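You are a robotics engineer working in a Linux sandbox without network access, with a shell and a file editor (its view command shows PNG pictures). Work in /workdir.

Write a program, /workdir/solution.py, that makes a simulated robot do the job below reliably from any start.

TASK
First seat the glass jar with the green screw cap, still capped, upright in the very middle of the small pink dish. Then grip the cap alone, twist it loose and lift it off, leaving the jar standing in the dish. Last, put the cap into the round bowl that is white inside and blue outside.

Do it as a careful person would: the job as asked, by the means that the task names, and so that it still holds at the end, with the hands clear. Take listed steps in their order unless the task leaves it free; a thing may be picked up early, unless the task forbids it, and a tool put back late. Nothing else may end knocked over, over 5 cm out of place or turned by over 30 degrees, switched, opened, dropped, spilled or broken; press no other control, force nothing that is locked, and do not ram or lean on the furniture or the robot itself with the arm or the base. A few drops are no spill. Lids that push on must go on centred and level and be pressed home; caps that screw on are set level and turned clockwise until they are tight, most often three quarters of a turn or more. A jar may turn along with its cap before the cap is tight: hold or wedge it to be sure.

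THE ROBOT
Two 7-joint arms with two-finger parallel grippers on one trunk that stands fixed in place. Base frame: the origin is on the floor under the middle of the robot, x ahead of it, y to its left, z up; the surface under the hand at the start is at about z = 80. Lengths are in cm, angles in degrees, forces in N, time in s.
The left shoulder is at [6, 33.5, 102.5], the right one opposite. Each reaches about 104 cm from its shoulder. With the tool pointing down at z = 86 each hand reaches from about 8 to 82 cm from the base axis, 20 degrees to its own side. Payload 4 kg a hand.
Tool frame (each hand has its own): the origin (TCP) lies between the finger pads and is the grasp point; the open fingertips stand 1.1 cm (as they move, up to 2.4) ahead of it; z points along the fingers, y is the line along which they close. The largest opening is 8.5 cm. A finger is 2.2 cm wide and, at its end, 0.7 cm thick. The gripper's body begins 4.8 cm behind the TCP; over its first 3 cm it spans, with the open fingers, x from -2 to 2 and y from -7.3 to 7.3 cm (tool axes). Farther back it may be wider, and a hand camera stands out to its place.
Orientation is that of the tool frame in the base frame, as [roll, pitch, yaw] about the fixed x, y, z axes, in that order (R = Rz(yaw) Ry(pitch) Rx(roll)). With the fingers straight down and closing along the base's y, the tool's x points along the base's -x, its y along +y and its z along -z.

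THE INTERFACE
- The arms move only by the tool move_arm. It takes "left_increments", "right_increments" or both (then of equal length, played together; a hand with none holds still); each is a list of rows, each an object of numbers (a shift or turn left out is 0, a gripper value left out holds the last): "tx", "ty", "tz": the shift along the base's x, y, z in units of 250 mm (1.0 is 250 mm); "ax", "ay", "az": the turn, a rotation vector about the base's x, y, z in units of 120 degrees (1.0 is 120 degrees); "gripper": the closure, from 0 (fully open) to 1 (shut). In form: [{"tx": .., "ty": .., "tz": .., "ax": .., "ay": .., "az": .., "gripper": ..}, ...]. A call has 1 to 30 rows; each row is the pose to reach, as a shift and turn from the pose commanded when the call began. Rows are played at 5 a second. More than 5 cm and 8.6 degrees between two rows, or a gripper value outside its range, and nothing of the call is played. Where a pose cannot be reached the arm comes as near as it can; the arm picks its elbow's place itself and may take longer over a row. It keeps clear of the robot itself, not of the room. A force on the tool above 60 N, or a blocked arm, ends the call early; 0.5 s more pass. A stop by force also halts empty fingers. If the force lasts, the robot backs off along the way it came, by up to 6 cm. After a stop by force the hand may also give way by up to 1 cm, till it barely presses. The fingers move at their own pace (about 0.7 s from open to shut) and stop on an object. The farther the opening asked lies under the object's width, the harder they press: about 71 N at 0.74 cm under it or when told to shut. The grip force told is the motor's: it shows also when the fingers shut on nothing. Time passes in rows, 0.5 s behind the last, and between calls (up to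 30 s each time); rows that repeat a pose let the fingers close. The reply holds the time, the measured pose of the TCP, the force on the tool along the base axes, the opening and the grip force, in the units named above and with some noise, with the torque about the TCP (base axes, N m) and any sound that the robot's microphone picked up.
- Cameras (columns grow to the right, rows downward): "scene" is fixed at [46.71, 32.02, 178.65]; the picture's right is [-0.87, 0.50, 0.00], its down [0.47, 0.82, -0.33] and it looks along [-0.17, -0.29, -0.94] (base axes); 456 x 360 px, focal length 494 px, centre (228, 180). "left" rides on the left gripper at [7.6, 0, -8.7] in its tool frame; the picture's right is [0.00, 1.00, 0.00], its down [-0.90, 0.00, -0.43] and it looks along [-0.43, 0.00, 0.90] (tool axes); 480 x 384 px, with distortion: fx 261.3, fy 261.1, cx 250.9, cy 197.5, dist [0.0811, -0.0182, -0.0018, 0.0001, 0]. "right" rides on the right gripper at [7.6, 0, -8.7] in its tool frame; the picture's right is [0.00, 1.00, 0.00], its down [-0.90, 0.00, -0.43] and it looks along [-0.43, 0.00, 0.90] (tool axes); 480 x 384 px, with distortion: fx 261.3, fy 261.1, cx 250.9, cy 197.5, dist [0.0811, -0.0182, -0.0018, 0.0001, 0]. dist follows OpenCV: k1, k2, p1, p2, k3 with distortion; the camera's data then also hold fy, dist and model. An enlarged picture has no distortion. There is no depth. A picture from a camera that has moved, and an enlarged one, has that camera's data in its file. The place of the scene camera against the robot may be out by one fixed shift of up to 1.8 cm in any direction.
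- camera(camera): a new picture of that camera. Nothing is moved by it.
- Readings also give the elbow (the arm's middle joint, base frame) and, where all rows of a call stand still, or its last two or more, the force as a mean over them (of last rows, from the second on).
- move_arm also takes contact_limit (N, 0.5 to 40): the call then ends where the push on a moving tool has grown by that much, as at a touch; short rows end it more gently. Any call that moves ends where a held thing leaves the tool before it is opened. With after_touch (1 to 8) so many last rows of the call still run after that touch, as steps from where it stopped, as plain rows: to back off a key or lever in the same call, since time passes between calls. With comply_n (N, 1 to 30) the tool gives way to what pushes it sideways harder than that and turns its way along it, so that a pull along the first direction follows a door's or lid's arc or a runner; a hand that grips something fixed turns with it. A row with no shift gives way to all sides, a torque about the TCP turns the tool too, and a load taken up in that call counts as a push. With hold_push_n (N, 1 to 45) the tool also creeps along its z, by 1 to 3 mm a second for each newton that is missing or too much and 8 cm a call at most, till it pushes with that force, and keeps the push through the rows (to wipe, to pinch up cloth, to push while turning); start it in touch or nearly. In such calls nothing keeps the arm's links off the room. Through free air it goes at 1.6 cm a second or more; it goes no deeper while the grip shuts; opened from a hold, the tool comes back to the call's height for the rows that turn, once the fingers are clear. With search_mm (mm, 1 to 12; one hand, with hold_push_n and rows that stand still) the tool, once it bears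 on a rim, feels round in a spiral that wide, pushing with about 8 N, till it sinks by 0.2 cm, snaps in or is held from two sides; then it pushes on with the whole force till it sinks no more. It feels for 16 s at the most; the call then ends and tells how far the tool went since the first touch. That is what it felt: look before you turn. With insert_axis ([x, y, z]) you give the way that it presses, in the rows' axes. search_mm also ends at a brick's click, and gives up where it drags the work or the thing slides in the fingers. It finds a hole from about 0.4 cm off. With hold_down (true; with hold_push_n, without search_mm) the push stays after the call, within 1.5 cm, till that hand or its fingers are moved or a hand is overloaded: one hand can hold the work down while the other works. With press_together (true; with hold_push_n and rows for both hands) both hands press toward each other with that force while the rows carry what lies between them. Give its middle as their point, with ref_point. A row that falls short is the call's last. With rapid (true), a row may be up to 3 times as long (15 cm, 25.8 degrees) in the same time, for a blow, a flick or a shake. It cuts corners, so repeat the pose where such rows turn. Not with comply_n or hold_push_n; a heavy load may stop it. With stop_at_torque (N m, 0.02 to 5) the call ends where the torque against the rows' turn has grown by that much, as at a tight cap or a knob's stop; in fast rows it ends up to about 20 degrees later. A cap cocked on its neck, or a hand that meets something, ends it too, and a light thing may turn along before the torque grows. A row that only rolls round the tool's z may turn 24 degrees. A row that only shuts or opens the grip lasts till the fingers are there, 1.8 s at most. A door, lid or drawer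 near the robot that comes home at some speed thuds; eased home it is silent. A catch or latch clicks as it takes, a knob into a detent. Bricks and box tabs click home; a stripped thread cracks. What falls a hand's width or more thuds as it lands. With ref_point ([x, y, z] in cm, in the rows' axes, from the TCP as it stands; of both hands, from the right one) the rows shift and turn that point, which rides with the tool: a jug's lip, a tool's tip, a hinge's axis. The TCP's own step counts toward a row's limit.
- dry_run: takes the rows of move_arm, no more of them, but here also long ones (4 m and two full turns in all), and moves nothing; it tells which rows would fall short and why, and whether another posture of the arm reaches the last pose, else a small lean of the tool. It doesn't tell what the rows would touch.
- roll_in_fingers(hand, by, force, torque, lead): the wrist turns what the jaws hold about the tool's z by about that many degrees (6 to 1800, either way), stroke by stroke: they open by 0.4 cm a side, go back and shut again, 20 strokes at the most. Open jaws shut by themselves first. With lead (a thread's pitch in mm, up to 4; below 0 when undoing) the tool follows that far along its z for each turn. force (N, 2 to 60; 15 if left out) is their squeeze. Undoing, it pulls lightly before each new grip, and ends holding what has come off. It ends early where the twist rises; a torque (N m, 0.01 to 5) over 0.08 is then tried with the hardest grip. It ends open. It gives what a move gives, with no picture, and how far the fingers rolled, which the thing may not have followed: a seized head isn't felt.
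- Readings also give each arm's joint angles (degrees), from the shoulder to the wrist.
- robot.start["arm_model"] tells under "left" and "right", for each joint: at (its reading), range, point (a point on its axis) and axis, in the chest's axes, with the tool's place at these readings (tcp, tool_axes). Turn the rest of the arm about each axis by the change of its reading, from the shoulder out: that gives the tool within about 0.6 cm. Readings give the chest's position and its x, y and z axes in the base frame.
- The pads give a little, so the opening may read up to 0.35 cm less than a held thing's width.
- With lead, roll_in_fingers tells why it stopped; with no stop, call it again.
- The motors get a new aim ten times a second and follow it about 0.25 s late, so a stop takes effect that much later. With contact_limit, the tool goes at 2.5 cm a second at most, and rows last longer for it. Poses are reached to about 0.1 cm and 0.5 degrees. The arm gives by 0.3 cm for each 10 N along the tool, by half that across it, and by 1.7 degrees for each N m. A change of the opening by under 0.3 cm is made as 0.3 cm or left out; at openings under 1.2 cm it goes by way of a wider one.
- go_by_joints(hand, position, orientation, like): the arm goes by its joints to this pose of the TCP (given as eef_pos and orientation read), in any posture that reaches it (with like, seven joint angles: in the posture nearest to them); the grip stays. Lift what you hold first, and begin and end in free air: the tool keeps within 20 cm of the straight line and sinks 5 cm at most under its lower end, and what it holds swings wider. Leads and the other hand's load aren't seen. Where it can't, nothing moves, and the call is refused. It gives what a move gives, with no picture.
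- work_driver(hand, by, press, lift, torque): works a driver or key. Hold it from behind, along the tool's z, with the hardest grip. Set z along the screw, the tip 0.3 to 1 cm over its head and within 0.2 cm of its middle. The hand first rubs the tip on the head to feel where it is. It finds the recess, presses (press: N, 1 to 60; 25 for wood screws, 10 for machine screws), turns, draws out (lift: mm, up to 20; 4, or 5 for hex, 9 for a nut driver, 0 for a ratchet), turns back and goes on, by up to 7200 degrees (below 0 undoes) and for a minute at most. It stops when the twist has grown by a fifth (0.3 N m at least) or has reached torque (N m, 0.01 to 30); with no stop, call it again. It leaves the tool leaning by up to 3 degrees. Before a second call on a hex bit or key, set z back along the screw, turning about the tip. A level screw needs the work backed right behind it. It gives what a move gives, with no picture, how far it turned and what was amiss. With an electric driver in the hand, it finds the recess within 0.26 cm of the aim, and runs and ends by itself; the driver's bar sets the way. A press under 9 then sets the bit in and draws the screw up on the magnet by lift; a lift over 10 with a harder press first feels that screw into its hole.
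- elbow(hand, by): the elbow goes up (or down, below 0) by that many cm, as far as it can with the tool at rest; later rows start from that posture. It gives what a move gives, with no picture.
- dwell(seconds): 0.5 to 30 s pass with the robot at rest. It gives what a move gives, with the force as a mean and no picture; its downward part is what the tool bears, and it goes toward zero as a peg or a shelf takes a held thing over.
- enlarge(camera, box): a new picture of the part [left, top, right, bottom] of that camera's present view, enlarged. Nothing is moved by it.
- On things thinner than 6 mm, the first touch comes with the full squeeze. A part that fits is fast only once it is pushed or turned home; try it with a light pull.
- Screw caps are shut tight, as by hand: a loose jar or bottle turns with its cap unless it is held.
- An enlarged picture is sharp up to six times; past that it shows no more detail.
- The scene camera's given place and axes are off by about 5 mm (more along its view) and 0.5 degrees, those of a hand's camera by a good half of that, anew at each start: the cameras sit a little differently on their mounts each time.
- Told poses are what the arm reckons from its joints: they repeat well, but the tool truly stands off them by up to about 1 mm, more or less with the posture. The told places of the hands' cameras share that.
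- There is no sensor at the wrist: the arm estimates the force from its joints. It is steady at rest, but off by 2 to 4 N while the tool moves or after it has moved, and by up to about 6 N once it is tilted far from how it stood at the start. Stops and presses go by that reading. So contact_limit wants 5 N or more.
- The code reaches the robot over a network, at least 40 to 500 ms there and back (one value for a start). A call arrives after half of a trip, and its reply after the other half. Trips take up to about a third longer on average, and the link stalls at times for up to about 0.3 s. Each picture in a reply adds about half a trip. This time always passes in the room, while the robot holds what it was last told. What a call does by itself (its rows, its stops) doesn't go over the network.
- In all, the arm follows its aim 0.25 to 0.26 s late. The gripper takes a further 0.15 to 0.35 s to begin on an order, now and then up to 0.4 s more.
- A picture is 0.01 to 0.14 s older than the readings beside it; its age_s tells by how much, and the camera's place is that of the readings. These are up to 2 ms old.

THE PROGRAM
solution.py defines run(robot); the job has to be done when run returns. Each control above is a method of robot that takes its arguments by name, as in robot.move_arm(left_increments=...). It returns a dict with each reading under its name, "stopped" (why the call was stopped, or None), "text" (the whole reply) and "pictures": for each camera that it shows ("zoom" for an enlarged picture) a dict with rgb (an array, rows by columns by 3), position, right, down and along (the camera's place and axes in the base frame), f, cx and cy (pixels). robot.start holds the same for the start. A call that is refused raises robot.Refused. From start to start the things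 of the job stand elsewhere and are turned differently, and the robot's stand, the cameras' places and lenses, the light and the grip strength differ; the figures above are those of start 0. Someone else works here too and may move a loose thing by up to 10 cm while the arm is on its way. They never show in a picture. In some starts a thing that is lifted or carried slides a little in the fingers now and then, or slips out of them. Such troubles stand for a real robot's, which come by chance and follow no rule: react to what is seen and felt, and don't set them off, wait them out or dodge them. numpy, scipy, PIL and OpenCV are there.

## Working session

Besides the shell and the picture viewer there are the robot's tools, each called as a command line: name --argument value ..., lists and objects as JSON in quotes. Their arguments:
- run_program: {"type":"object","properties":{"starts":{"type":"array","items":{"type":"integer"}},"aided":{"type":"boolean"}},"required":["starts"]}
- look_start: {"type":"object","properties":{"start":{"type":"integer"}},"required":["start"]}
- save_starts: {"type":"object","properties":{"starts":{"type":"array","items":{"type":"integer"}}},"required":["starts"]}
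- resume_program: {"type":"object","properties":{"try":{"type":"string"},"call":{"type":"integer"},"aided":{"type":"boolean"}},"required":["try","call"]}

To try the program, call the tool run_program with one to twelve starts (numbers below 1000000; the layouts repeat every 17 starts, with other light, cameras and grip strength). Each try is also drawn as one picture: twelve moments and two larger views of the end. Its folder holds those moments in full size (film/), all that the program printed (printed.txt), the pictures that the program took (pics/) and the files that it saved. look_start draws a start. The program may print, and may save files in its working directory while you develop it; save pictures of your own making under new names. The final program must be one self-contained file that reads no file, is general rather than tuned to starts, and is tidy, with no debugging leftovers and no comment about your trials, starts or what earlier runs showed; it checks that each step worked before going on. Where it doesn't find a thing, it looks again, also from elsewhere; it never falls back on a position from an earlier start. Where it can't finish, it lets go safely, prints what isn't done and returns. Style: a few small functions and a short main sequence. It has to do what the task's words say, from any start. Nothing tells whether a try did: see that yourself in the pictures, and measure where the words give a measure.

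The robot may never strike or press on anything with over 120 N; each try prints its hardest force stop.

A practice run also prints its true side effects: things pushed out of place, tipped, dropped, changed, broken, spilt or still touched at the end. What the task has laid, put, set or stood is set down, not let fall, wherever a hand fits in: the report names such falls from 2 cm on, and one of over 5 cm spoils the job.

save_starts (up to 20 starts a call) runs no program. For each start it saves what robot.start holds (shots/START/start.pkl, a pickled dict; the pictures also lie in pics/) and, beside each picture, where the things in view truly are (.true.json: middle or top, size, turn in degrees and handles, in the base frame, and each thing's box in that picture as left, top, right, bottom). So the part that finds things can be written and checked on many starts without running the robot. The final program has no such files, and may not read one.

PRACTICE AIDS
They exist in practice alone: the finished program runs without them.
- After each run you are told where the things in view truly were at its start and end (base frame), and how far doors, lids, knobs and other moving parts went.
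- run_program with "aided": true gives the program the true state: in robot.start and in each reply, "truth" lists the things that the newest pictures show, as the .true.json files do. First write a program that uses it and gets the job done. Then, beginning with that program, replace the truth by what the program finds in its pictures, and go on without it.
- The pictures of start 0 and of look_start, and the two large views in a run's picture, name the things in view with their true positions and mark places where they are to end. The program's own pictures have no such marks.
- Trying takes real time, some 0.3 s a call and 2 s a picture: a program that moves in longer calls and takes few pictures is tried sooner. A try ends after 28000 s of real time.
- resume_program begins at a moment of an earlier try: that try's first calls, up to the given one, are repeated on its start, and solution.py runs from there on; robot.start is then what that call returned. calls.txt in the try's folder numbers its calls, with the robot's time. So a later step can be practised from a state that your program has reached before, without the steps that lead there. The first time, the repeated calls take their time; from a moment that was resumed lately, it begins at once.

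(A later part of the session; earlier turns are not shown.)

```bash
cd /workdir; python3 -c "
import cv2,numpy as np
ims=[cv2.imread(f'runs/002_start13/pics/000_{c}.png') for c in ['left','right']]
ims2=[cv2.imread(f'shots/{i}/pics/000_{c}.png') for i,c in [(4,'left'),(4,'right'),(9,'left'),(9,'right'),(7,'left'),(7,'right')]]
cv2.imwrite('dev/a.png',np.vstack([np.hstack(ims+ims2[:2]),np.hstack(ims2[2:])]))
"
python3 - <<'E'
import json,glob
seen={}
for i in range(17):
    for c in ['scene','left','right']:
        for t in json.load(open(f'/workdir/shots/{i}/pics/000_{c}.true.json'))['things']:
            if 'key' in t['name'] or t['name'] in('mint jar','lid','jewellery dish','cereal bowl'): 
                if t['name']=='cereal bowl' and 'top' in t: seen.setdefault('bowl',{})[i]=t['top']
                continue
            seen.setdefault(t['name'],{})[i]=(t.get('centre'),t.get('size'))
for k,v in seen.items(): print(k,v)
E
```

```text
bowl {0: [36.3, 5.8, 80.8], 1: [49.7, -13.5, 80.8], 2: [60.6, -12.2, 80.8], 3: [50.4, -10.0, 80.8], 4: [36.7, -17.8, 80.8], 5: [36.7, -7.9, 80.8], 6: [53.3, -8.2, 80.8], 7: [45.6, -11.0, 80.8], 8: [48.9, -14.2, 80.8], 9: [45.4, -15.4, 80.8], 10: [57.4, -15.3, 80.8], 11: [34.4, 1.8, 80.8], 12: [45.0, -0.8, 80.8], 13: [48.7, -6.8, 80.8], 14: [61.5, -14.5, 80.8], 15: [41.9, -16.7, 80.8], 16: [59.3, -7.5, 80.8]}
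cased card {0: ([37.0, 58.0, 80.3], [8.0, 12.5, 0.7])}
calculator {0: ([42.0, 38.0, 81.1], [15.0, 20.0, 2.2]), 3: ([37.0, 38.0, 81.1], [15.0, 20.0, 2.2]), 9: ([47.0, 38.0, 81.1], [15.0, 20.0, 2.2]), 10: ([42.0, 38.0, 81.1], [15.0, 20.0, 2.2]), 11: ([42.0, 38.0, 81.1], [15.0, 20.0, 2.2]), 12: ([37.0, 43.0, 81.1], [15.0, 20.0, 2.2])}
arcade game left button {1: ([38.5, -32.0, 88.2], None), 2: ([43.5, -32.0, 88.2], None), 4: ([38.5, -37.0, 88.2], None), 5: ([38.5, -27.0, 88.2], None), 6: ([43.5, -27.0, 88.2], None), 7: ([33.5, -32.0, 88.2], None), 8: ([33.5, -32.0, 88.2], None), 10: ([38.5, -32.0, 88.2], None), 12: ([33.5, -27.0, 88.2], None), 13: ([38.5, -32.0, 88.2], None), 14: ([38.5, -37.0, 88.2], None), 15: ([38.5, -32.0, 88.2], None), 16: ([38.5, -32.0, 88.2], None)}
arcade game {1: ([47.5, -42.0, 101.3], [30.4, 29.0, 42.5]), 5: ([47.5, -37.0, 101.3], [30.4, 29.0, 42.5]), 7: ([42.5, -42.0, 101.3], [30.4, 29.0, 42.5]), 8: ([42.5, -42.0, 101.3], [30.4, 29.0, 42.5]), 10: ([47.5, -42.0, 101.3], [30.4, 29.0, 42.5]), 13: ([47.5, -42.0, 101.3], [30.4, 29.0, 42.5]), 14: ([47.5, -47.0, 101.3], [30.4, 29.0, 42.5]), 15: ([47.5, -42.0, 101.3], [30.4, 29.0, 42.5]), 16: ([47.5, -42.0, 101.3], [30.4, 29.0, 42.5])}
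arcade game right button {1: ([38.5, -36.5, 88.2], None), 4: ([38.5, -41.5, 88.2], None), 5: ([38.5, -31.5, 88.2], None), 6: ([43.5, -31.5, 88.2], None), 7: ([33.5, -36.5, 88.2], None), 8: ([33.5, -36.5, 88.2], None), 13: ([38.5, -36.5, 88.2], None), 14: ([38.5, -41.5, 88.2], None), 15: ([38.5, -36.5, 88.2], None), 16: ([38.5, -36.5, 88.2], None)}
arcade game start button {5: ([38.5, -39.0, 88.2], None), 7: ([33.5, -44.0, 88.2], None), 8: ([33.5, -44.0, 88.2], None), 13: ([38.5, -44.0, 88.2], None), 16: ([38.5, -44.0, 88.2], None)}
arcade game fire button {7: ([33.5, -51.5, 88.2], None)}
```

View /workdir/dev/a.png

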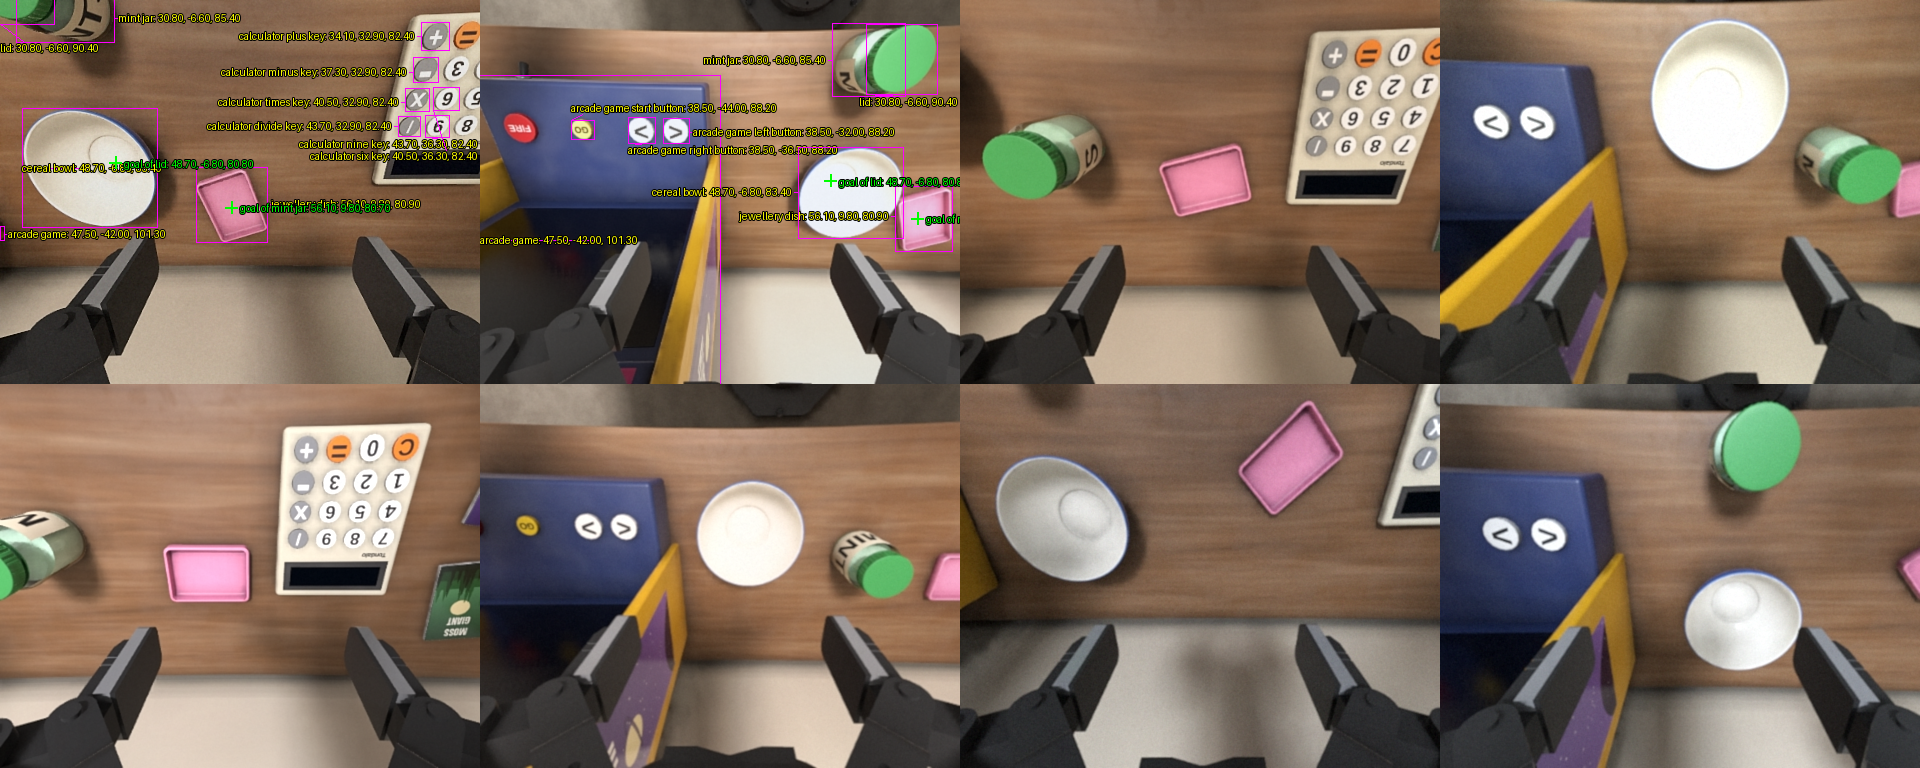

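```bash
cd /workdir; cat > dev/ortho.py <<'E'
import pickle,numpy as np,cv2
def proj(p,P):
    d=P-p['position']; z=d@p['along']; x=d@p['right']/z; y=d@p['down']/z
    if 'dist' in p:
        k1,k2,p1,p2,k3=p['dist']; r2=x*x+y*y; s=1+k1*r2+k2*r2*r2
        bad=r2>2
        x,y=x*s+2*p1*x*y+p2*(r2+2*x*x), y*s+p1*(r2+2*y*y)+2*p2*x*y
        x=np.where(bad,99,x)
    return x*p['f']+p['cx'], y*p.get('fy',p['f'])+p['cy']
S=3
tiles=[]
for i in range(17):
    s=pickle.load(open(f'shots/{i}/start.pkl','rb'))
    X,Y=np.meshgrid(np.arange(85,-10,-1/S),np.arange(80,-45,-1/S),indexing='ij')
    P=np.dstack([X,Y,X*0+80])
    out=None
    for c in ['scene','left']:
        p=s['pictures'][c]; u,v=proj(p,P)
        im=cv2.remap(p['rgb'][...,::-1].copy(),u.astype('f4'),v.astype('f4'),cv2.INTER_LINEAR)
        out=im if out is None else np.where(out.sum(2,keepdims=True)==0,im,out)
    out=out.copy()
    for x in range(0,90,10): cv2.line(out,(0,(85-x)*S),(12 if x!=70 else 999,(85-x)*S),(0,255,255),1)
    for y in range(-40,80,10): cv2.line(out,((80-y)*S,0),((80-y)*S,8 if y else 20),(0,255,255),1)
    cv2.putText(out,str(i),(20,25),0,0.8,(0,0,255),2)
    tiles.append(out)
tiles+= [tiles[0]*0]*3
cv2.imwrite('dev/a.png',np.vstack([np.hstack(tiles[k*5:k*5+5]) for k in range(4)]))
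E
python3 dev/ortho.py
```

```text
(no output)
```

View /workdir/dev/a.png

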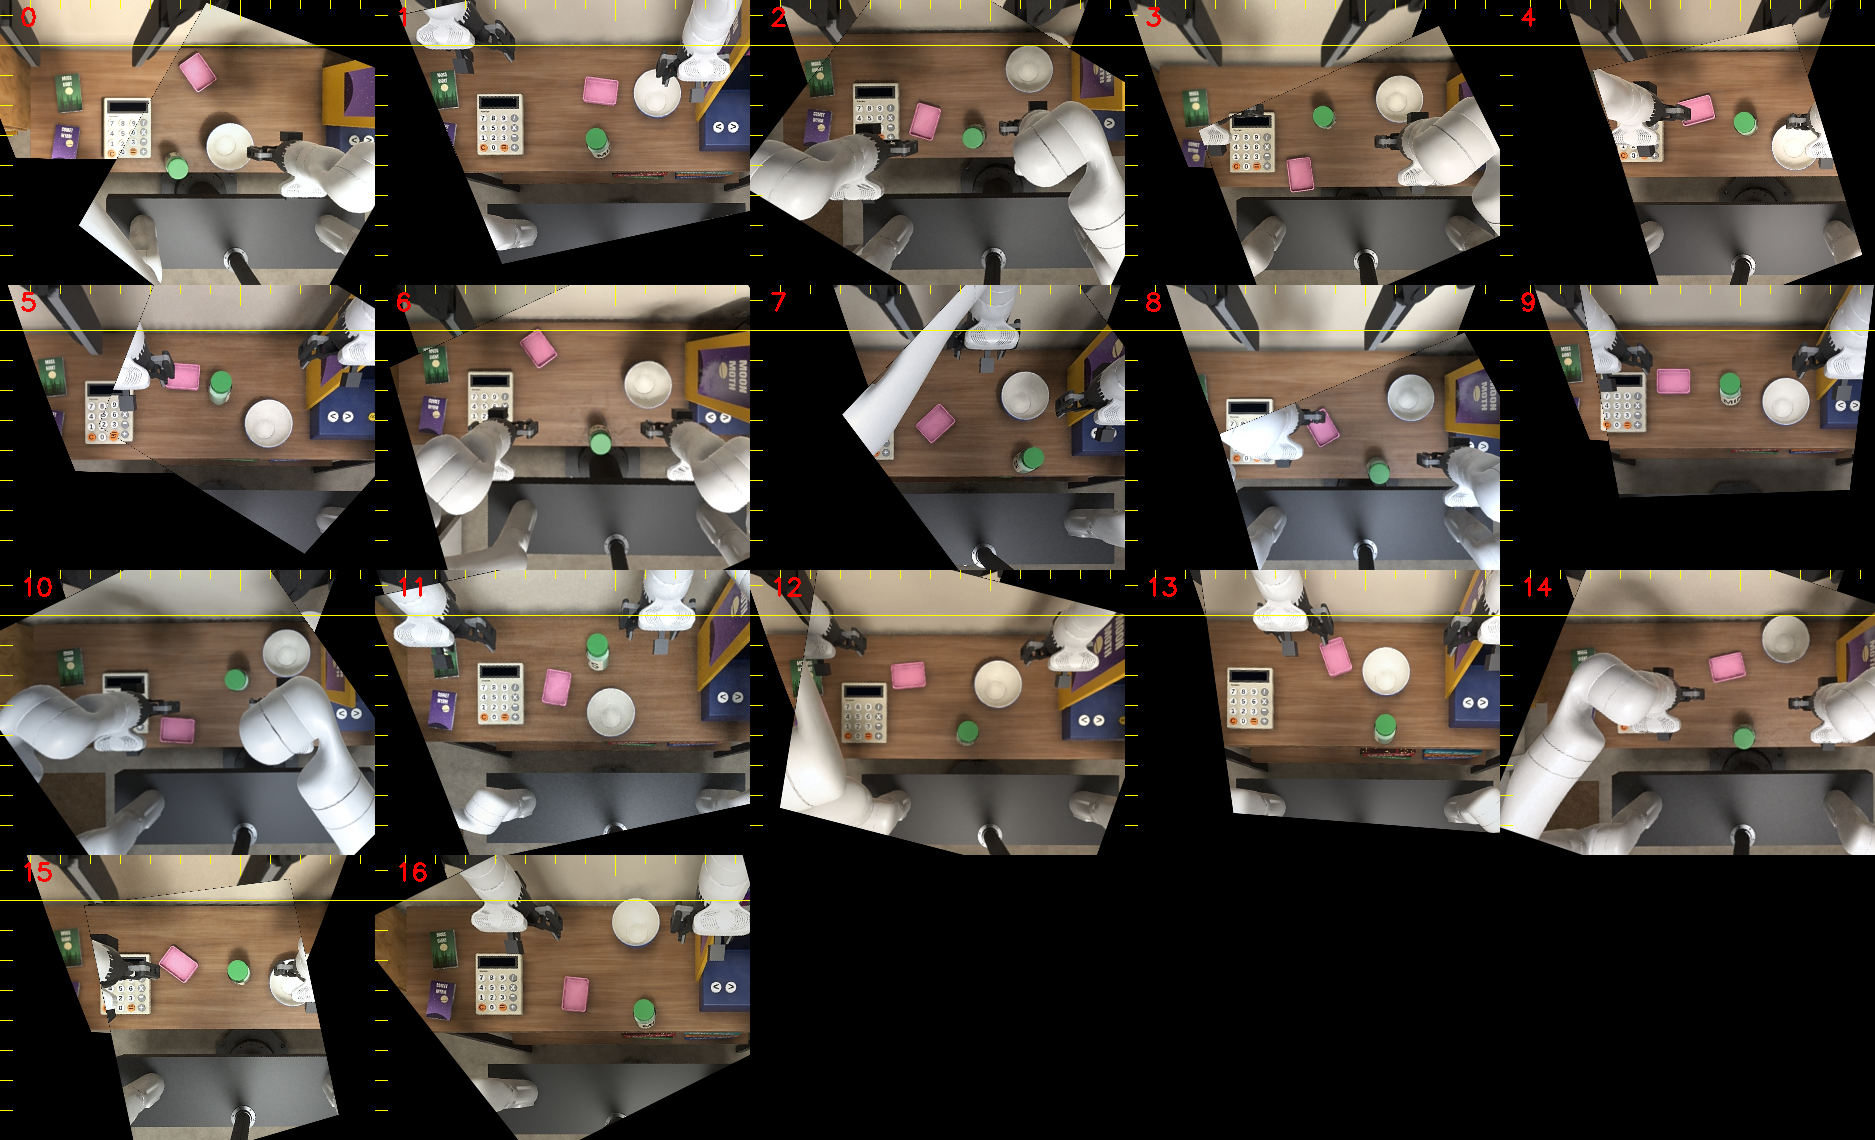

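```bash
cd /workdir; cat > dev/lib.py <<'E'
import numpy as np, cv2
from scipy.spatial.transform import Rotation as Rot

def tool_rot(heading, dip):
    """fingers point along heading, dip degrees under level; camera on the upper/outer side"""
    h, d = np.radians([heading, dip])
    z = np.array([np.cos(h)*np.cos(d), np.sin(h)*np.cos(d), -np.sin(d)])
    x = np.array([np.cos(h)*np.sin(d), np.sin(h)*np.sin(d), np.cos(d)])
    return Rot.from_matrix(np.column_stack([x, np.cross(z, x), z]))

class B:
    def __init__(s, robot):
        s.r = robot; s.last = robot.start
    def call(s, name, **k):
        s.last = getattr(s.r, name)(**k)
        if s.last.get('stopped'): print('STOPPED', name, s.last['stopped'])
        return s.last
    def pose(s, h):
        return np.array(s.last[h+'_eef_pos']), Rot.from_euler('xyz', s.last[h+'_orientation'], degrees=True)
    def rows(s, h, pos, rot=None, step=3.5, astep=8, grip=None):
        p, r = s.pose(h)
        d = np.array(pos)-p; w = np.degrees((rot*r.inv()).as_rotvec()) if rot is not None else np.zeros(3)
        n = int(max(1, np.ceil(np.linalg.norm(d)/step), np.ceil(np.linalg.norm(w)/astep)))
        rows = [dict(zip(['tx','ty','tz','ax','ay','az'], map(float, np.r_[d/25, w/120]*k/n))) for k in range(1, n+1)]
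        if grip is not None:
            for row in rows: row['gripper'] = grip
        return rows
    def move(s, h, pos, rot=None, step=3.5, astep=8, grip=None, **k):
        rows = s.rows(h, pos, rot, step, astep, grip)
        if len(rows) > 30:
            s.call('move_arm', **{h+'_increments': rows[:25]}, **k)
            return s.move(h, pos, rot, step, astep, grip, **k)
        return s.call('move_arm', **{h+'_increments': rows}, **k)
    def grip(s, h, g):
        return s.call('move_arm', **{h+'_increments': [{'gripper': g}]})
    def go(s, h, pos, rot, **k):
        return s.call('go_by_joints', hand=h, position=[float(v) for v in pos], orientation=[float(v) for v in rot.as_euler('xyz', degrees=True)], **k)
    def show(s, tag, h):
        L = s.last
        print(tag, 't', L['t'], h, L[h+'_eef_pos'], L[h+'_orientation'], 'F', L[h+'_force'], 'T', L[h+'_torque'], 'w', L[h+'_width'], L[h+'_grip_force'], 'q', L[h+'_joint angles'], 'elb', L[h+'_elbow'], 'stop', L['stopped'])
    def truth(s, name, top=False):
        for t in s.last['truth']:
            if t['name'] == name and ('top' in t) == top: return t
E
cat dev/lib.py > solution.py; cat >> solution.py <<'E'
import pickle
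def run(robot):
    b = B(robot); pics = {}
    print([m for m in dir(robot) if not m.startswith('_')])
    r = b.move('left', [43, 25, 115]); print(r['text']); print(list(r), list(r['pictures']))
    b.move('right', [43.8, -2.3, 104], tool_rot(180, 90)); b.show('r', 'right')
    r = b.go('left', [43.8, 22, 118], tool_rot(-90, 3)); print(r['text'])
    r = b.call('camera', camera='left'); print(r['text']); print(list(r)); pics['a'] = r
    pics['b'] = b.call('camera', camera='scene')
    b.move('right', [43.8, -2.3, 104], tool_rot(90, 90)); b.show('r', 'right')
    pics['c'] = b.call('camera', camera='left')
    b.grip('right', 0.28); b.show('r', 'right')
    b.move('left', [43.8, 22, 108])
    pics['d'] = b.call('camera', camera='left')
    b.move('left', [43.8, 19, 90], tool_rot(-90, 3)); b.show('l', 'left')
    pics['e'] = b.call('camera', camera='left')
    r = b.call('enlarge', camera='left', box=[190, 80, 310, 220]); pics['f'] = r; print(r['text']); print({k: v for k, v in r['pictures']['zoom'].items() if k != 'rgb'}, r['pictures']['zoom']['rgb'].shape)
    r = robot.dry_run(left_increments=[{'tx': 0.1}, {'tx': 3.0}]); print(r)
    pickle.dump(pics, open('exp1.pkl', 'wb'))
E
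```

```text
(no output)
```

run_program --starts '[4]' --aided true

```text
start 4: the program crashed; ended at 9 s after 5 calls; force stops 0; side effects: none; picture: runs/003_start4/film.png
truly, at the start (base frame, cm): mint jar middle [43.8, -2.3, 85.4], turned 92.0 degrees; jewellery dish top [48.9, 14.4, 80.3], turned 105.0 degrees; lid middle [43.8, -2.3, 90.4], turned 92.0 degrees; cereal bowl top [36.7, -17.8, 80.8], turned -133.0 degrees; jewellery dish middle [48.9, 14.4, 80.9], turned 105.0 degrees; arcade game left button middle [38.5, -37.0, 88.2], slid to -0.0 (shut 0.0, open 0.3); cereal bowl middle [36.7, -17.8, 83.4], turned -133.0 degrees; calculator divide key middle [43.7, 27.9, 82.4], slid to -0.0 (shut 0.0, open 0.2); calculator times key middle [40.5, 27.9, 82.4], slid to -0.0 (shut 0.0, open 0.2); calculator minus key middle [37.3, 27.9, 82.4], slid to -0.0 (shut 0.0, open 0.2); calculator plus key middle [34.1, 27.9, 82.4], slid to -0.0 (shut 0.0, open 0.2); calculator nine key middle [43.7, 31.3, 82.4], slid to -0.0 (shut 0.0, open 0.2); calculator six key middle [40.5, 31.3, 82.4], slid to -0.0 (shut 0.0, open 0.2); arcade game right button middle [38.5, -41.5, 88.2], slid to -0.0 (shut 0.0, open 0.3); calculator three key middle [37.3, 31.3, 82.4], slid to -0.0 (shut 0.0, open 0.2); calculator equals key middle [34.1, 31.3, 82.4], slid to -0.0 (shut 0.0, open 0.2)
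truly, at the end (base frame, cm): mint jar middle [43.8, -2.3, 85.4], turned 92.0 degrees; jewellery dish top [48.9, 14.4, 80.3], turned 105.0 degrees; lid middle [43.8, -2.3, 90.4], turned 92.0 degrees; cereal bowl top [36.7, -17.8, 80.8], turned -133.0 degrees; cereal bowl middle [36.7, -17.8, 83.4], turned -133.0 degrees; jewellery dish middle [48.9, 14.4, 80.9], turned 105.0 degrees; calculator divide key middle [43.7, 27.9, 82.4], slid to -0.0 (shut 0.0, open 0.2); calculator times key middle [40.5, 27.9, 82.4], slid to -0.0 (shut 0.0, open 0.2); calculator minus key middle [37.3, 27.9, 82.4], slid to -0.0 (shut 0.0, open 0.2); calculator nine key middle [43.7, 31.3, 82.4], slid to -0.0 (shut 0.0, open 0.2); calculator six key middle [40.5, 31.3, 82.4], slid to -0.0 (shut 0.0, open 0.2); calculator three key middle [37.3, 31.3, 82.4], slid to -0.0 (shut 0.0, open 0.2); calculator plus key middle [34.1, 27.9, 82.4], slid to -0.0 (shut 0.0, open 0.2); calculator eight key middle [43.7, 34.7, 82.4], slid to -0.0 (shut 0.0, open 0.2); calculator five key middle [40.5, 34.7, 82.4], slid to -0.0 (shut 0.0, open 0.2); calculator equals key middle [34.1, 31.3, 82.4], slid to -0.0 (shut 0.0, open 0.2)
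truly, parts that move: arcade game left button slides from 0 (shut) to 3 (open) mm: -0 at the start, -0 to -0 on the way, -0 at the end; calculator divide key slides from 0 (shut) to 2 (open) mm: -0 at the start, -0 to -0 on the way, -0 at the end; calculator times key slides from 0 (shut) to 2 (open) mm: -0 at the start, -0 to -0 on the way, -0 at the end; calculator minus key slides from 0 (shut) to 2 (open) mm: -0 at the start, -0 to -0 on the way, -0 at the end; calculator plus key slides from 0 (shut) to 2 (open) mm: -0 at the start, -0 to -0 on the way, -0 at the end; calculator nine key slides from 0 (shut) to 2 (open) mm: -0 at the start, -0 to -0 on the way, -0 at the end; calculator six key slides from 0 (shut) to 2 (open) mm: -0 at the start, -0 to -0 on the way, -0 at the end; arcade game right button slides from 0 (shut) to 3 (open) mm: -0 at the start, -0 to -0 on the way, -0 at the end
force: [-1.7, -0.5, 0.1]
right_torque: [-0.05, -0.24, -0.05]
right_width: 8.53
right_grip_force: 0.0
right_joint angles: [-33.4, 20.8, -73.2, 89.1, 20.0, 84.9, 139.6]
right_elbow: [17.51, -41.8, 142.0]
left joints allow a turn about the tool's z of: [10.0, -340.0]
chest position: [0.02, 0.01, 102.5]
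chest axes: [[1.0, 0.0001, 0.0], [-0.0001, 1.0, 0.0], [0.0, 0.0, 1.0]]
['stopped', 'text', 't', 'left_eef_pos', 'left_orientation', 'left_force', 'left_torque', 'left_width', 'left_grip_force', 'left_joint angles', 'left_elbow', 'right_eef_pos', 'right_orientation', 'right_force', 'right_torque', 'right_width', 'right_grip_force', 'right_joint angles', 'right_elbow', "left joints allow a turn about the tool's z of", 'chest position', 'chest axes', 'truth', 'pictures'] []
r t 3.6 right [43.81, -2.22, 103.95] [180.0, 0.0, 180.0] F [-1.3, 0.1, 2.0] T [-0.12, -0.39, 0.05] w 8.53 0.1 q [7.6, 36.4, -59.4, 74.0, 30.8, 86.2, 116.4] elb [30.42, -30.61, 136.69] stop None
t: 8.0
left_eef_pos: [43.85, 21.96, 118.06]
left_orientation: [177.4, -87.1, -87.3]
left_force: [-2.4, -2.6, -0.8]
left_torque: [0.03, 0.05, 0.32]
left_width: 8.53
left_grip_force: 0.0
left_joint angles: [-38.9, 27.8, -15.5, 103.7, -66.0, 102.4, 132.2]
left_elbow: [20.79, 45.7, 139.79]
right_eef_pos: [43.79, -2.31, 103.95]
right_orientation: [179.9, 0.0, 180.0]
right_force: [0.1, -0.5, 0.4]
right_torque: [0.15, 0.04, 0.01]
right_width: 8.53
right_grip_force: 0.0
right_joint angles: [7.4, 36.3, -59.5, 74.1, 30.7, 86.0, 116.4]
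right_elbow: [30.4, -30.68, 136.7]
chest position: [0.02, 0.01, 102.5]
chest axes: [[1.0, 0.0, 0.0], [0.0, 1.0, 0.0], [0.0, 0.0, 1.0]]
taken
['stopped', 'text', 'taken', 'truth', 'pictures']
Traceback (most recent call last):
  File "solution.py", line 53, in run
    b.move('right', [43.8, -2.3, 104], tool_rot(90, 90)); b.show('r', 'right')
    ~~~~~~^^^^^^^^^^^^^^^^^^^^^^^^^^^^^^^^^^^^^^^^^^^^^^
  File "solution.py", line 29, in move
    rows = s.rows(h, pos, rot, step, astep, grip)
  File "solution.py", line 21, in rows
    p, r = s.pose(h)
           ~~~~~~^^^
  File "solution.py", line 19, in pose
    return np.array(s.last[h+'_eef_pos']), Rot.from_euler('xyz', s.last[h+'_orientation'], degrees=True)
                    ~~~~~~^^^^^^^^^^^^^^
KeyError: 'right_eef_pos'
```

```bash
cd /workdir; python3 - <<'E'
s=open('dev/lib.py').read()
s=s.replace("""        s.last = getattr(s.r, name)(**k)
        if s.last.get('stopped'): print('STOPPED', name, s.last['stopped'])
        return s.last
""","""        r = getattr(s.r, name)(**k)
        s.last = {**s.last, **r}
        if r.get('stopped'): print('STOPPED', name, r['stopped'])
        return r
""")
old=open('dev/lib.py').read()
sol=open('solution.py').read().replace(old,s)
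open('dev/lib.py','w').write(s); open('solution.py','w').write(sol)
E
```

```text
(no output)
```

run_program --starts '[4]' --aided true

```text
start 4: the program ran to its end; ended at 19 s after 14 calls; force stops 0; side effects: none; picture: runs/004_start4/film.png
truly, at the start (base frame, cm): mint jar middle [43.8, -2.3, 85.4], turned 92.0 degrees; jewellery dish top [48.9, 14.4, 80.3], turned 105.0 degrees; lid middle [43.8, -2.3, 90.4], turned 92.0 degrees; cereal bowl top [36.7, -17.8, 80.8], turned -133.0 degrees; jewellery dish middle [48.9, 14.4, 80.9], turned 105.0 degrees; arcade game left button middle [38.5, -37.0, 88.2], slid to -0.0 (shut 0.0, open 0.3); cereal bowl middle [36.7, -17.8, 83.4], turned -133.0 degrees; calculator divide key middle [43.7, 27.9, 82.4], slid to -0.0 (shut 0.0, open 0.2); calculator times key middle [40.5, 27.9, 82.4], slid to -0.0 (shut 0.0, open 0.2); calculator minus key middle [37.3, 27.9, 82.4], slid to -0.0 (shut 0.0, open 0.2); calculator plus key middle [34.1, 27.9, 82.4], slid to -0.0 (shut 0.0, open 0.2); calculator nine key middle [43.7, 31.3, 82.4], slid to -0.0 (shut 0.0, open 0.2); calculator six key middle [40.5, 31.3, 82.4], slid to -0.0 (shut 0.0, open 0.2); arcade game right button middle [38.5, -41.5, 88.2], slid to -0.0 (shut 0.0, open 0.3); calculator three key middle [37.3, 31.3, 82.4], slid to -0.0 (shut 0.0, open 0.2); calculator equals key middle [34.1, 31.3, 82.4], slid to -0.0 (shut 0.0, open 0.2)
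truly, at the end (base frame, cm): mint jar middle [43.8, -2.3, 85.4], turned 92.0 degrees; jewellery dish top [48.9, 14.4, 80.3], turned 105.0 degrees; lid middle [43.8, -2.3, 90.4], turned 92.0 degrees; cereal bowl top [36.7, -17.8, 80.8], turned -133.0 degrees; jewellery dish middle [48.9, 14.4, 80.9], turned 105.0 degrees; calculator times key middle [40.5, 27.9, 82.4], slid to -0.0 (shut 0.0, open 0.2); calculator minus key middle [37.3, 27.9, 82.4], slid to -0.0 (shut 0.0, open 0.2); calculator plus key middle [34.1, 27.9, 82.4], slid to -0.0 (shut 0.0, open 0.2); calculator three key middle [37.3, 31.3, 82.4], slid to -0.0 (shut 0.0, open 0.2); calculator middle [42.0, 33.0, 81.1], turned -90.0 degrees; calculator equals key middle [34.1, 31.3, 82.4], slid to -0.0 (shut 0.0, open 0.2); calculator five key middle [40.5, 34.7, 82.4], slid to -0.0 (shut 0.0, open 0.2); calculator two key middle [37.3, 34.7, 82.4], slid to -0.0 (shut 0.0, open 0.2); calculator zero key middle [34.1, 34.7, 82.4], slid to -0.0 (shut 0.0, open 0.2); calculator four key middle [40.5, 38.1, 82.4], slid to -0.0 (shut 0.0, open 0.2); calculator one key middle [37.3, 38.1, 82.4], slid to -0.0 (shut 0.0, open 0.2)
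truly, parts that move: arcade game left button slides from 0 (shut) to 3 (open) mm: -0 at the start, -0 to -0 on the way, -0 at the end; calculator divide key slides from 0 (shut) to 2 (open) mm: -0 at the start, -0 to -0 on the way, -0 at the end; calculator times key slides from 0 (shut) to 2 (open) mm: -0 at the start, -0 to -0 on the way, -0 at the end; calculator minus key slides from 0 (shut) to 2 (open) mm: -0 at the start, -0 to -0 on the way, -0 at the end; calculator plus key slides from 0 (shut) to 2 (open) mm: -0 at the start, -0 to -0 on the way, -0 at the end; calculator nine key slides from 0 (shut) to 2 (open) mm: -0 at the start, -0 to -0 on the way, -0 at the end; calculator six key slides from 0 (shut) to 2 (open) mm: -0 at the start, -0 to -0 on the way, -0 at the end; arcade game right button slides from 0 (shut) to 3 (open) mm: -0 at the start, -0 to -0 on the way, -0 at the end
r', 'centre': [43.8, -2.3, 85.4], 'size': [7.2, 7.2, 10.8], 'yaw': 92.0, 'tilt': 0, 'foot_top_z': [80.0, 90.8]}, {'name': 'jewellery dish', 'top': [48.9, 14.4, 80.3], 'size': [10.1, 7.1], 'yaw': 105.0}, {'name': 'lid', 'centre': [43.8, -2.3, 90.4], 'size': [6.1, 6.1, 1.5], 'yaw': 92.0, 'tilt': 0, 'foot_top_z': [89.6, 91.1]}, {'name': 'cereal bowl', 'top': [36.7, -17.8, 80.8], 'size': [5.4, 5.4], 'yaw': -133.0}, {'name': 'jewellery dish', 'centre': [48.9, 14.4, 80.9], 'size': [11.0, 8.0, 1.8], 'yaw': 105.0, 'tilt': 0, 'foot_top_z': [80.0, 81.8]}, {'name': 'calculator divide key', 'centre': [43.7, 27.9, 82.4], 'handles': [[43.7, 27.9, 82.6]], 'moves': 'slides', 'axis': [0.0, 0.0, -1.0], 'now': -0.0, 'shut_open': [0.0, 0.2]}, {'name': 'calculator times key', 'centre': [40.5, 27.9, 82.4], 'handles': [[40.5, 27.9, 82.6]], 'moves': 'slides', 'axis': [0.0, 0.0, -1.0], 'now': -0.0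, 'shut_open': [0.0, 0.2]}, {'name': 'calculator minus key', 'centre': [37.3, 27.9, 82.4], 'handles': [[37.3, 27.9, 82.6]], 'moves': 'slides', 'axis': [0.0, 0.0, -1.0], 'now': -0.0, 'shut_open': [0.0, 0.2]}, {'name': 'calculator nine key', 'centre': [43.7, 31.3, 82.4], 'handles': [[43.7, 31.3, 82.6]], 'moves': 'slides', 'axis': [0.0, 0.0, -1.0], 'now': -0.0, 'shut_open': [0.0, 0.2]}, {'name': 'calculator six key', 'centre': [40.5, 31.3, 82.4], 'handles': [[40.5, 31.3, 82.6]], 'moves': 'slides', 'axis': [0.0, 0.0, -1.0], 'now': -0.0, 'shut_open': [0.0, 0.2]}, {'name': 'calculator plus key', 'centre': [34.1, 27.9, 82.4], 'handles': [[34.1, 27.9, 82.6]], 'moves': 'slides', 'axis': [0.0, 0.0, -1.0], 'now': -0.0, 'shut_open': [0.0, 0.2]}, {'name': 'calculator three key', 'centre': [37.3, 31.3, 82.4], 'handles': [[37.3, 31.3, 82.6]], 'moves': 'slides', 'axis': [0.0, 0.0, -1.0], 'now': -0.0, 'shut_open': [0.0, 0.2]}, {'name': 'calculator', 'centre': [42.0, 33.0, 81.1], 'size': [15.0, 20.0, 2.2], 'yaw': -90.0, 'tilt': 0, 'foot_top_z': [80.0, 82.2]}, {'name': 'calculator equals key', 'centre': [34.1, 31.3, 82.4], 'handles': [[34.1, 31.3, 82.6]], 'moves': 'slides', 'axis': [0.0, 0.0, -1.0], 'now': -0.0, 'shut_open': [0.0, 0.2]}, {'name': 'calculator eight key', 'centre': [43.7, 34.7, 82.4], 'handles': [[43.7, 34.7, 82.6]], 'moves': 'slides', 'axis': [0.0, 0.0, -1.0], 'now': -0.0, 'shut_open': [0.0, 0.2]}, {'name': 'calculator five key', 'centre': [40.5, 34.7, 82.4], 'handles': [[40.5, 34.7, 82.6]], 'moves': 'slides', 'axis': [0.0, 0.0, -1.0], 'now': -0.0, 'shut_open': [0.0, 0.2]}], 'pictures': {}}
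```

```bash
cd /workdir; R=runs/004_start4; ls $R $R/pics $R/film; cut -c1-420 $R/printed.txt | grep -v -E '^(left|right|chest)' ; cat $R/calls.txt | cut -c1-150; python3 - <<'E'
import pickle,cv2,numpy as np
P=pickle.load(open('/workdir/runs/004_start4/exp1.pkl','rb'))
ims=[cv2.resize(P[k]['pictures']['left']['rgb'][...,::-1],None,fx=1.6,fy=1.6,interpolation=cv2.INTER_CUBIC) for k in 'acde']
cv2.imwrite('/workdir/dev/a.png',np.vstack([np.hstack(ims[:2]),np.hstack(ims[2:])]))
cv2.imwrite('/workdir/dev/b.png',P['f']['pictures']['zoom']['rgb'][...,::-1])
E
```

```text
runs/004_start4:
calls.txt
exp1.pkl
film
film.png
pics
printed.txt
solution.py

runs/004_start4/film:
00_0s.png
01_0s.png
02_9s.png
03_9s.png
04_9s.png
05_9s.png
06_9s.png
07_15s.png
08_15s.png
09_15s.png
10_19s.png
11_19s.png

runs/004_start4/pics:
000_left.json
000_left.png
000_right.json
000_right.png
000_scene.json
000_scene.png
005_left.json
005_left.png
006_scene.json
006_scene.png
008_left.json
008_left.png
012_left.json
012_left.png
014_left.json
014_left.png
015_zoom.json
015_zoom.png
['Refused', 'start']
t: 1.6
['stopped', 'text', 't', 'left_eef_pos', 'left_orientation', 'left_force', 'left_torque', 'left_width', 'left_grip_force', 'left_joint angles', 'left_elbow', 'right_eef_pos', 'right_orientation', 'right_force', 'right_torque', 'right_width', 'right_grip_force', 'right_joint angles', 'right_elbow', "left joints allow a turn about the tool's z of", 'chest position', 'chest axes', 'truth', 'pictures'] []
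r t 4.2 right [43.78, -2.39, 104.09] [179.9, 0.0, 180.0] F [-0.6, 0.5, 0.3] T [-0.18, -0.1, 0.02] w 8.53 0.1 q [7.2, 36.1, -59.6, 74.2, 30.6, 86.1, 116.5] elb [30.32, -30.81, 136.79] stop None
t: 8.6
taken
['stopped', 'text', 'taken', 'truth', 'pictures']
r t 12.3 right [43.77, -2.34, 103.94] [180.0, 0.0, 89.9] F [-0.6, -0.5, 0.8] T [0.04, -0.02, 0.11] w 8.53 0.0 q [17.6, 29.3, -36.3, 74.6, 17.1, 81.5, 37.0] elb [25.49, -27.49, 139.41] stop None
r t 14.7 right [43.76, -2.24, 103.98] [179.9, 0.0, 90.1] F [-1.1, -0.1, 1.4] T [-0.08, -0.13, 0.09] w 6.11 0.1 q [17.7, 29.3, -36.4, 74.5, 17.1, 81.5, 37.1] elb [25.49, -27.49, 139.41] stop None
l t 18.2 left [43.85, 18.95, 89.95] [-175.4, -86.8, -94.4] F [-3.0, -1.2, 0.0] T [0.02, 0.05, 0.55] w 8.53 0.1 q [-33.5, 62.5, -13.2, 110.3, -60.6, 80.2, 167.8] elb [36.8, 54.0, 121.98] stop None
2.78 times; it has an f, cx and cy of its own
{'position': array([43.78, 27.19, 98.08]), 'right': array([-1.    , -0.0045, -0.0022]), 'down': array([-3.000e-04,  4.851e-01, -8.744e-01]), 'along': array([ 0.0049, -0.8744, -0.4851]), 'f': 726.5, 'cx': 242.3, 'cy': 321.3, 'age_s': 0.037} (384, 480, 3)
{'stopped': None, 'text': 'left hand would fall short: row 2 (row 2: joint 4 at its end (1 is at the shoulder); short by 42.0 cm and 0.0 degrees; no clear posture reaches the last pose from here)', 'left hand would fall short': 'row 2 (row 2: joint 4 at its end (1 is at the shoulder); short by 42.0 cm and 0.0 degrees; no clear posture reaches the last pose from here)', 'truth': [{'name': 'mint jar', 'centre': [43.8, 
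1 1.6 s move_arm
2 4.2 s move_arm
3 8.6 s go_by_joints
4 8.8 s camera
5 9.1 s camera
6 12.3 s move_arm
7 12.5 s camera
8 14.7 s move_arm
9 16.0 s move_arm
10 16.2 s camera
11 18.2 s move_arm
12 18.4 s camera
13 18.7 s enlarge
14 19.0 s dry_run
```

View /workdir/dev/a.png

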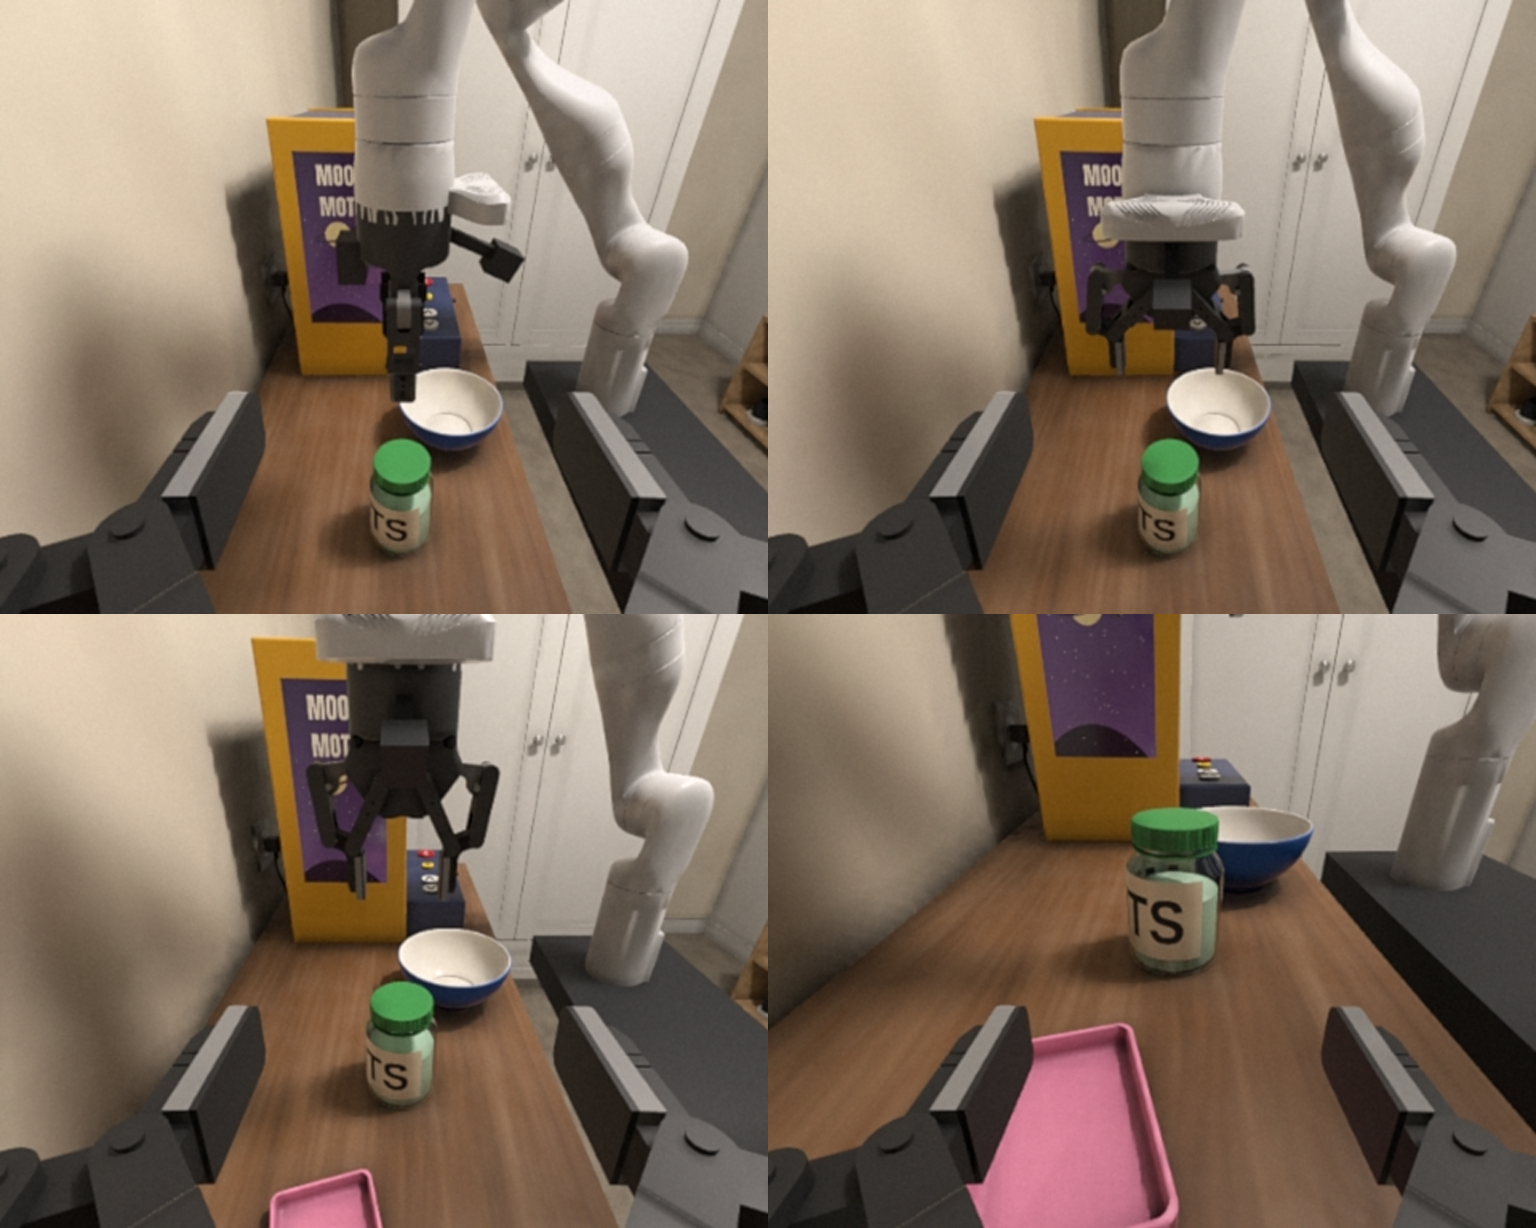

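View /workdir/dev/b.png

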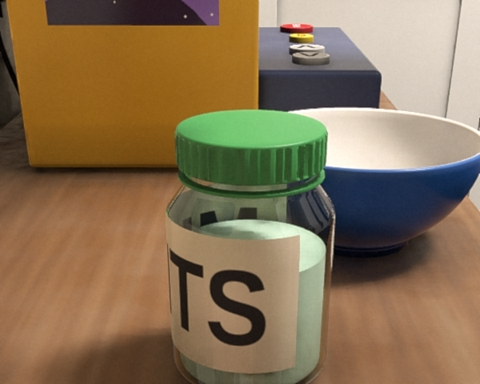

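```bash
cd /workdir; cat > dev/cam.py <<'E'
import numpy as np, cv2
def proj(p,P):
    d=P-p['position']; z=d@p['along']; x=d@p['right']/z; y=d@p['down']/z
    if 'dist' in p:
        k1,k2,p1,p2,k3=p['dist']; r2=x*x+y*y; s=1+k1*r2+k2*r2*r2
        bad=r2>2
        x,y=x*s+2*p1*x*y+p2*(r2+2*x*x), y*s+p1*(r2+2*y*y)+2*p2*x*y
        x=np.where(bad,99,x)
    return x*p['f']+p['cx'], y*p.get('fy',p['f'])+p['cy']
E
python3 - <<'E'
import pickle,cv2,numpy as np,sys
sys.path.insert(0,'dev'); from cam import proj
P=pickle.load(open('/workdir/runs/004_start4/exp1.pkl','rb'))
def rect(p,x0,x1,z0,z1,S,zref,step):
    Z,X=np.meshgrid(np.arange(z1,z0,-1/S),np.arange(x1,x0,-1/S),indexing='ij')
    u,v=proj(p,np.dstack([X+43.8,X*0-2.3,Z+zref]))
    im=cv2.remap(p['rgb'][...,::-1].copy(),u.astype('f4'),v.astype('f4'),cv2.INTER_CUBIC)
    im=(255*(im/255)**0.6).astype('u1'); o=im.copy()
    for x in np.arange(x0,x1,step): cv2.line(o,(int((x1-x)*S),0),(int((x1-x)*S),2000),(0,0,255),1); cv2.putText(im,str(x),(int((x1-x)*S),12),0,.4,(0,0,255))
    for z in np.arange(z0,z1,step): cv2.line(o,(0,int((z1-z)*S)),(2000,int((z1-z)*S)),(0,0,255),1); cv2.putText(im,str(z),(0,int((z1-z)*S)),0,.4,(0,0,255))
    return cv2.addWeighted(im,.75,o,.25,0)
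a=rect(P['a']['pictures']['left'],-12,12,-4,32,22,104,2)
d=rect(P['d']['pictures']['left'],-12,12,-4,32,22,104,2)
e=rect(P['f']['pictures']['zoom'],-6,6,-2,16,44,80,1)
cv2.imwrite('dev/a.png',np.hstack([a,d,e]))
E
```

```text
(no output)
```

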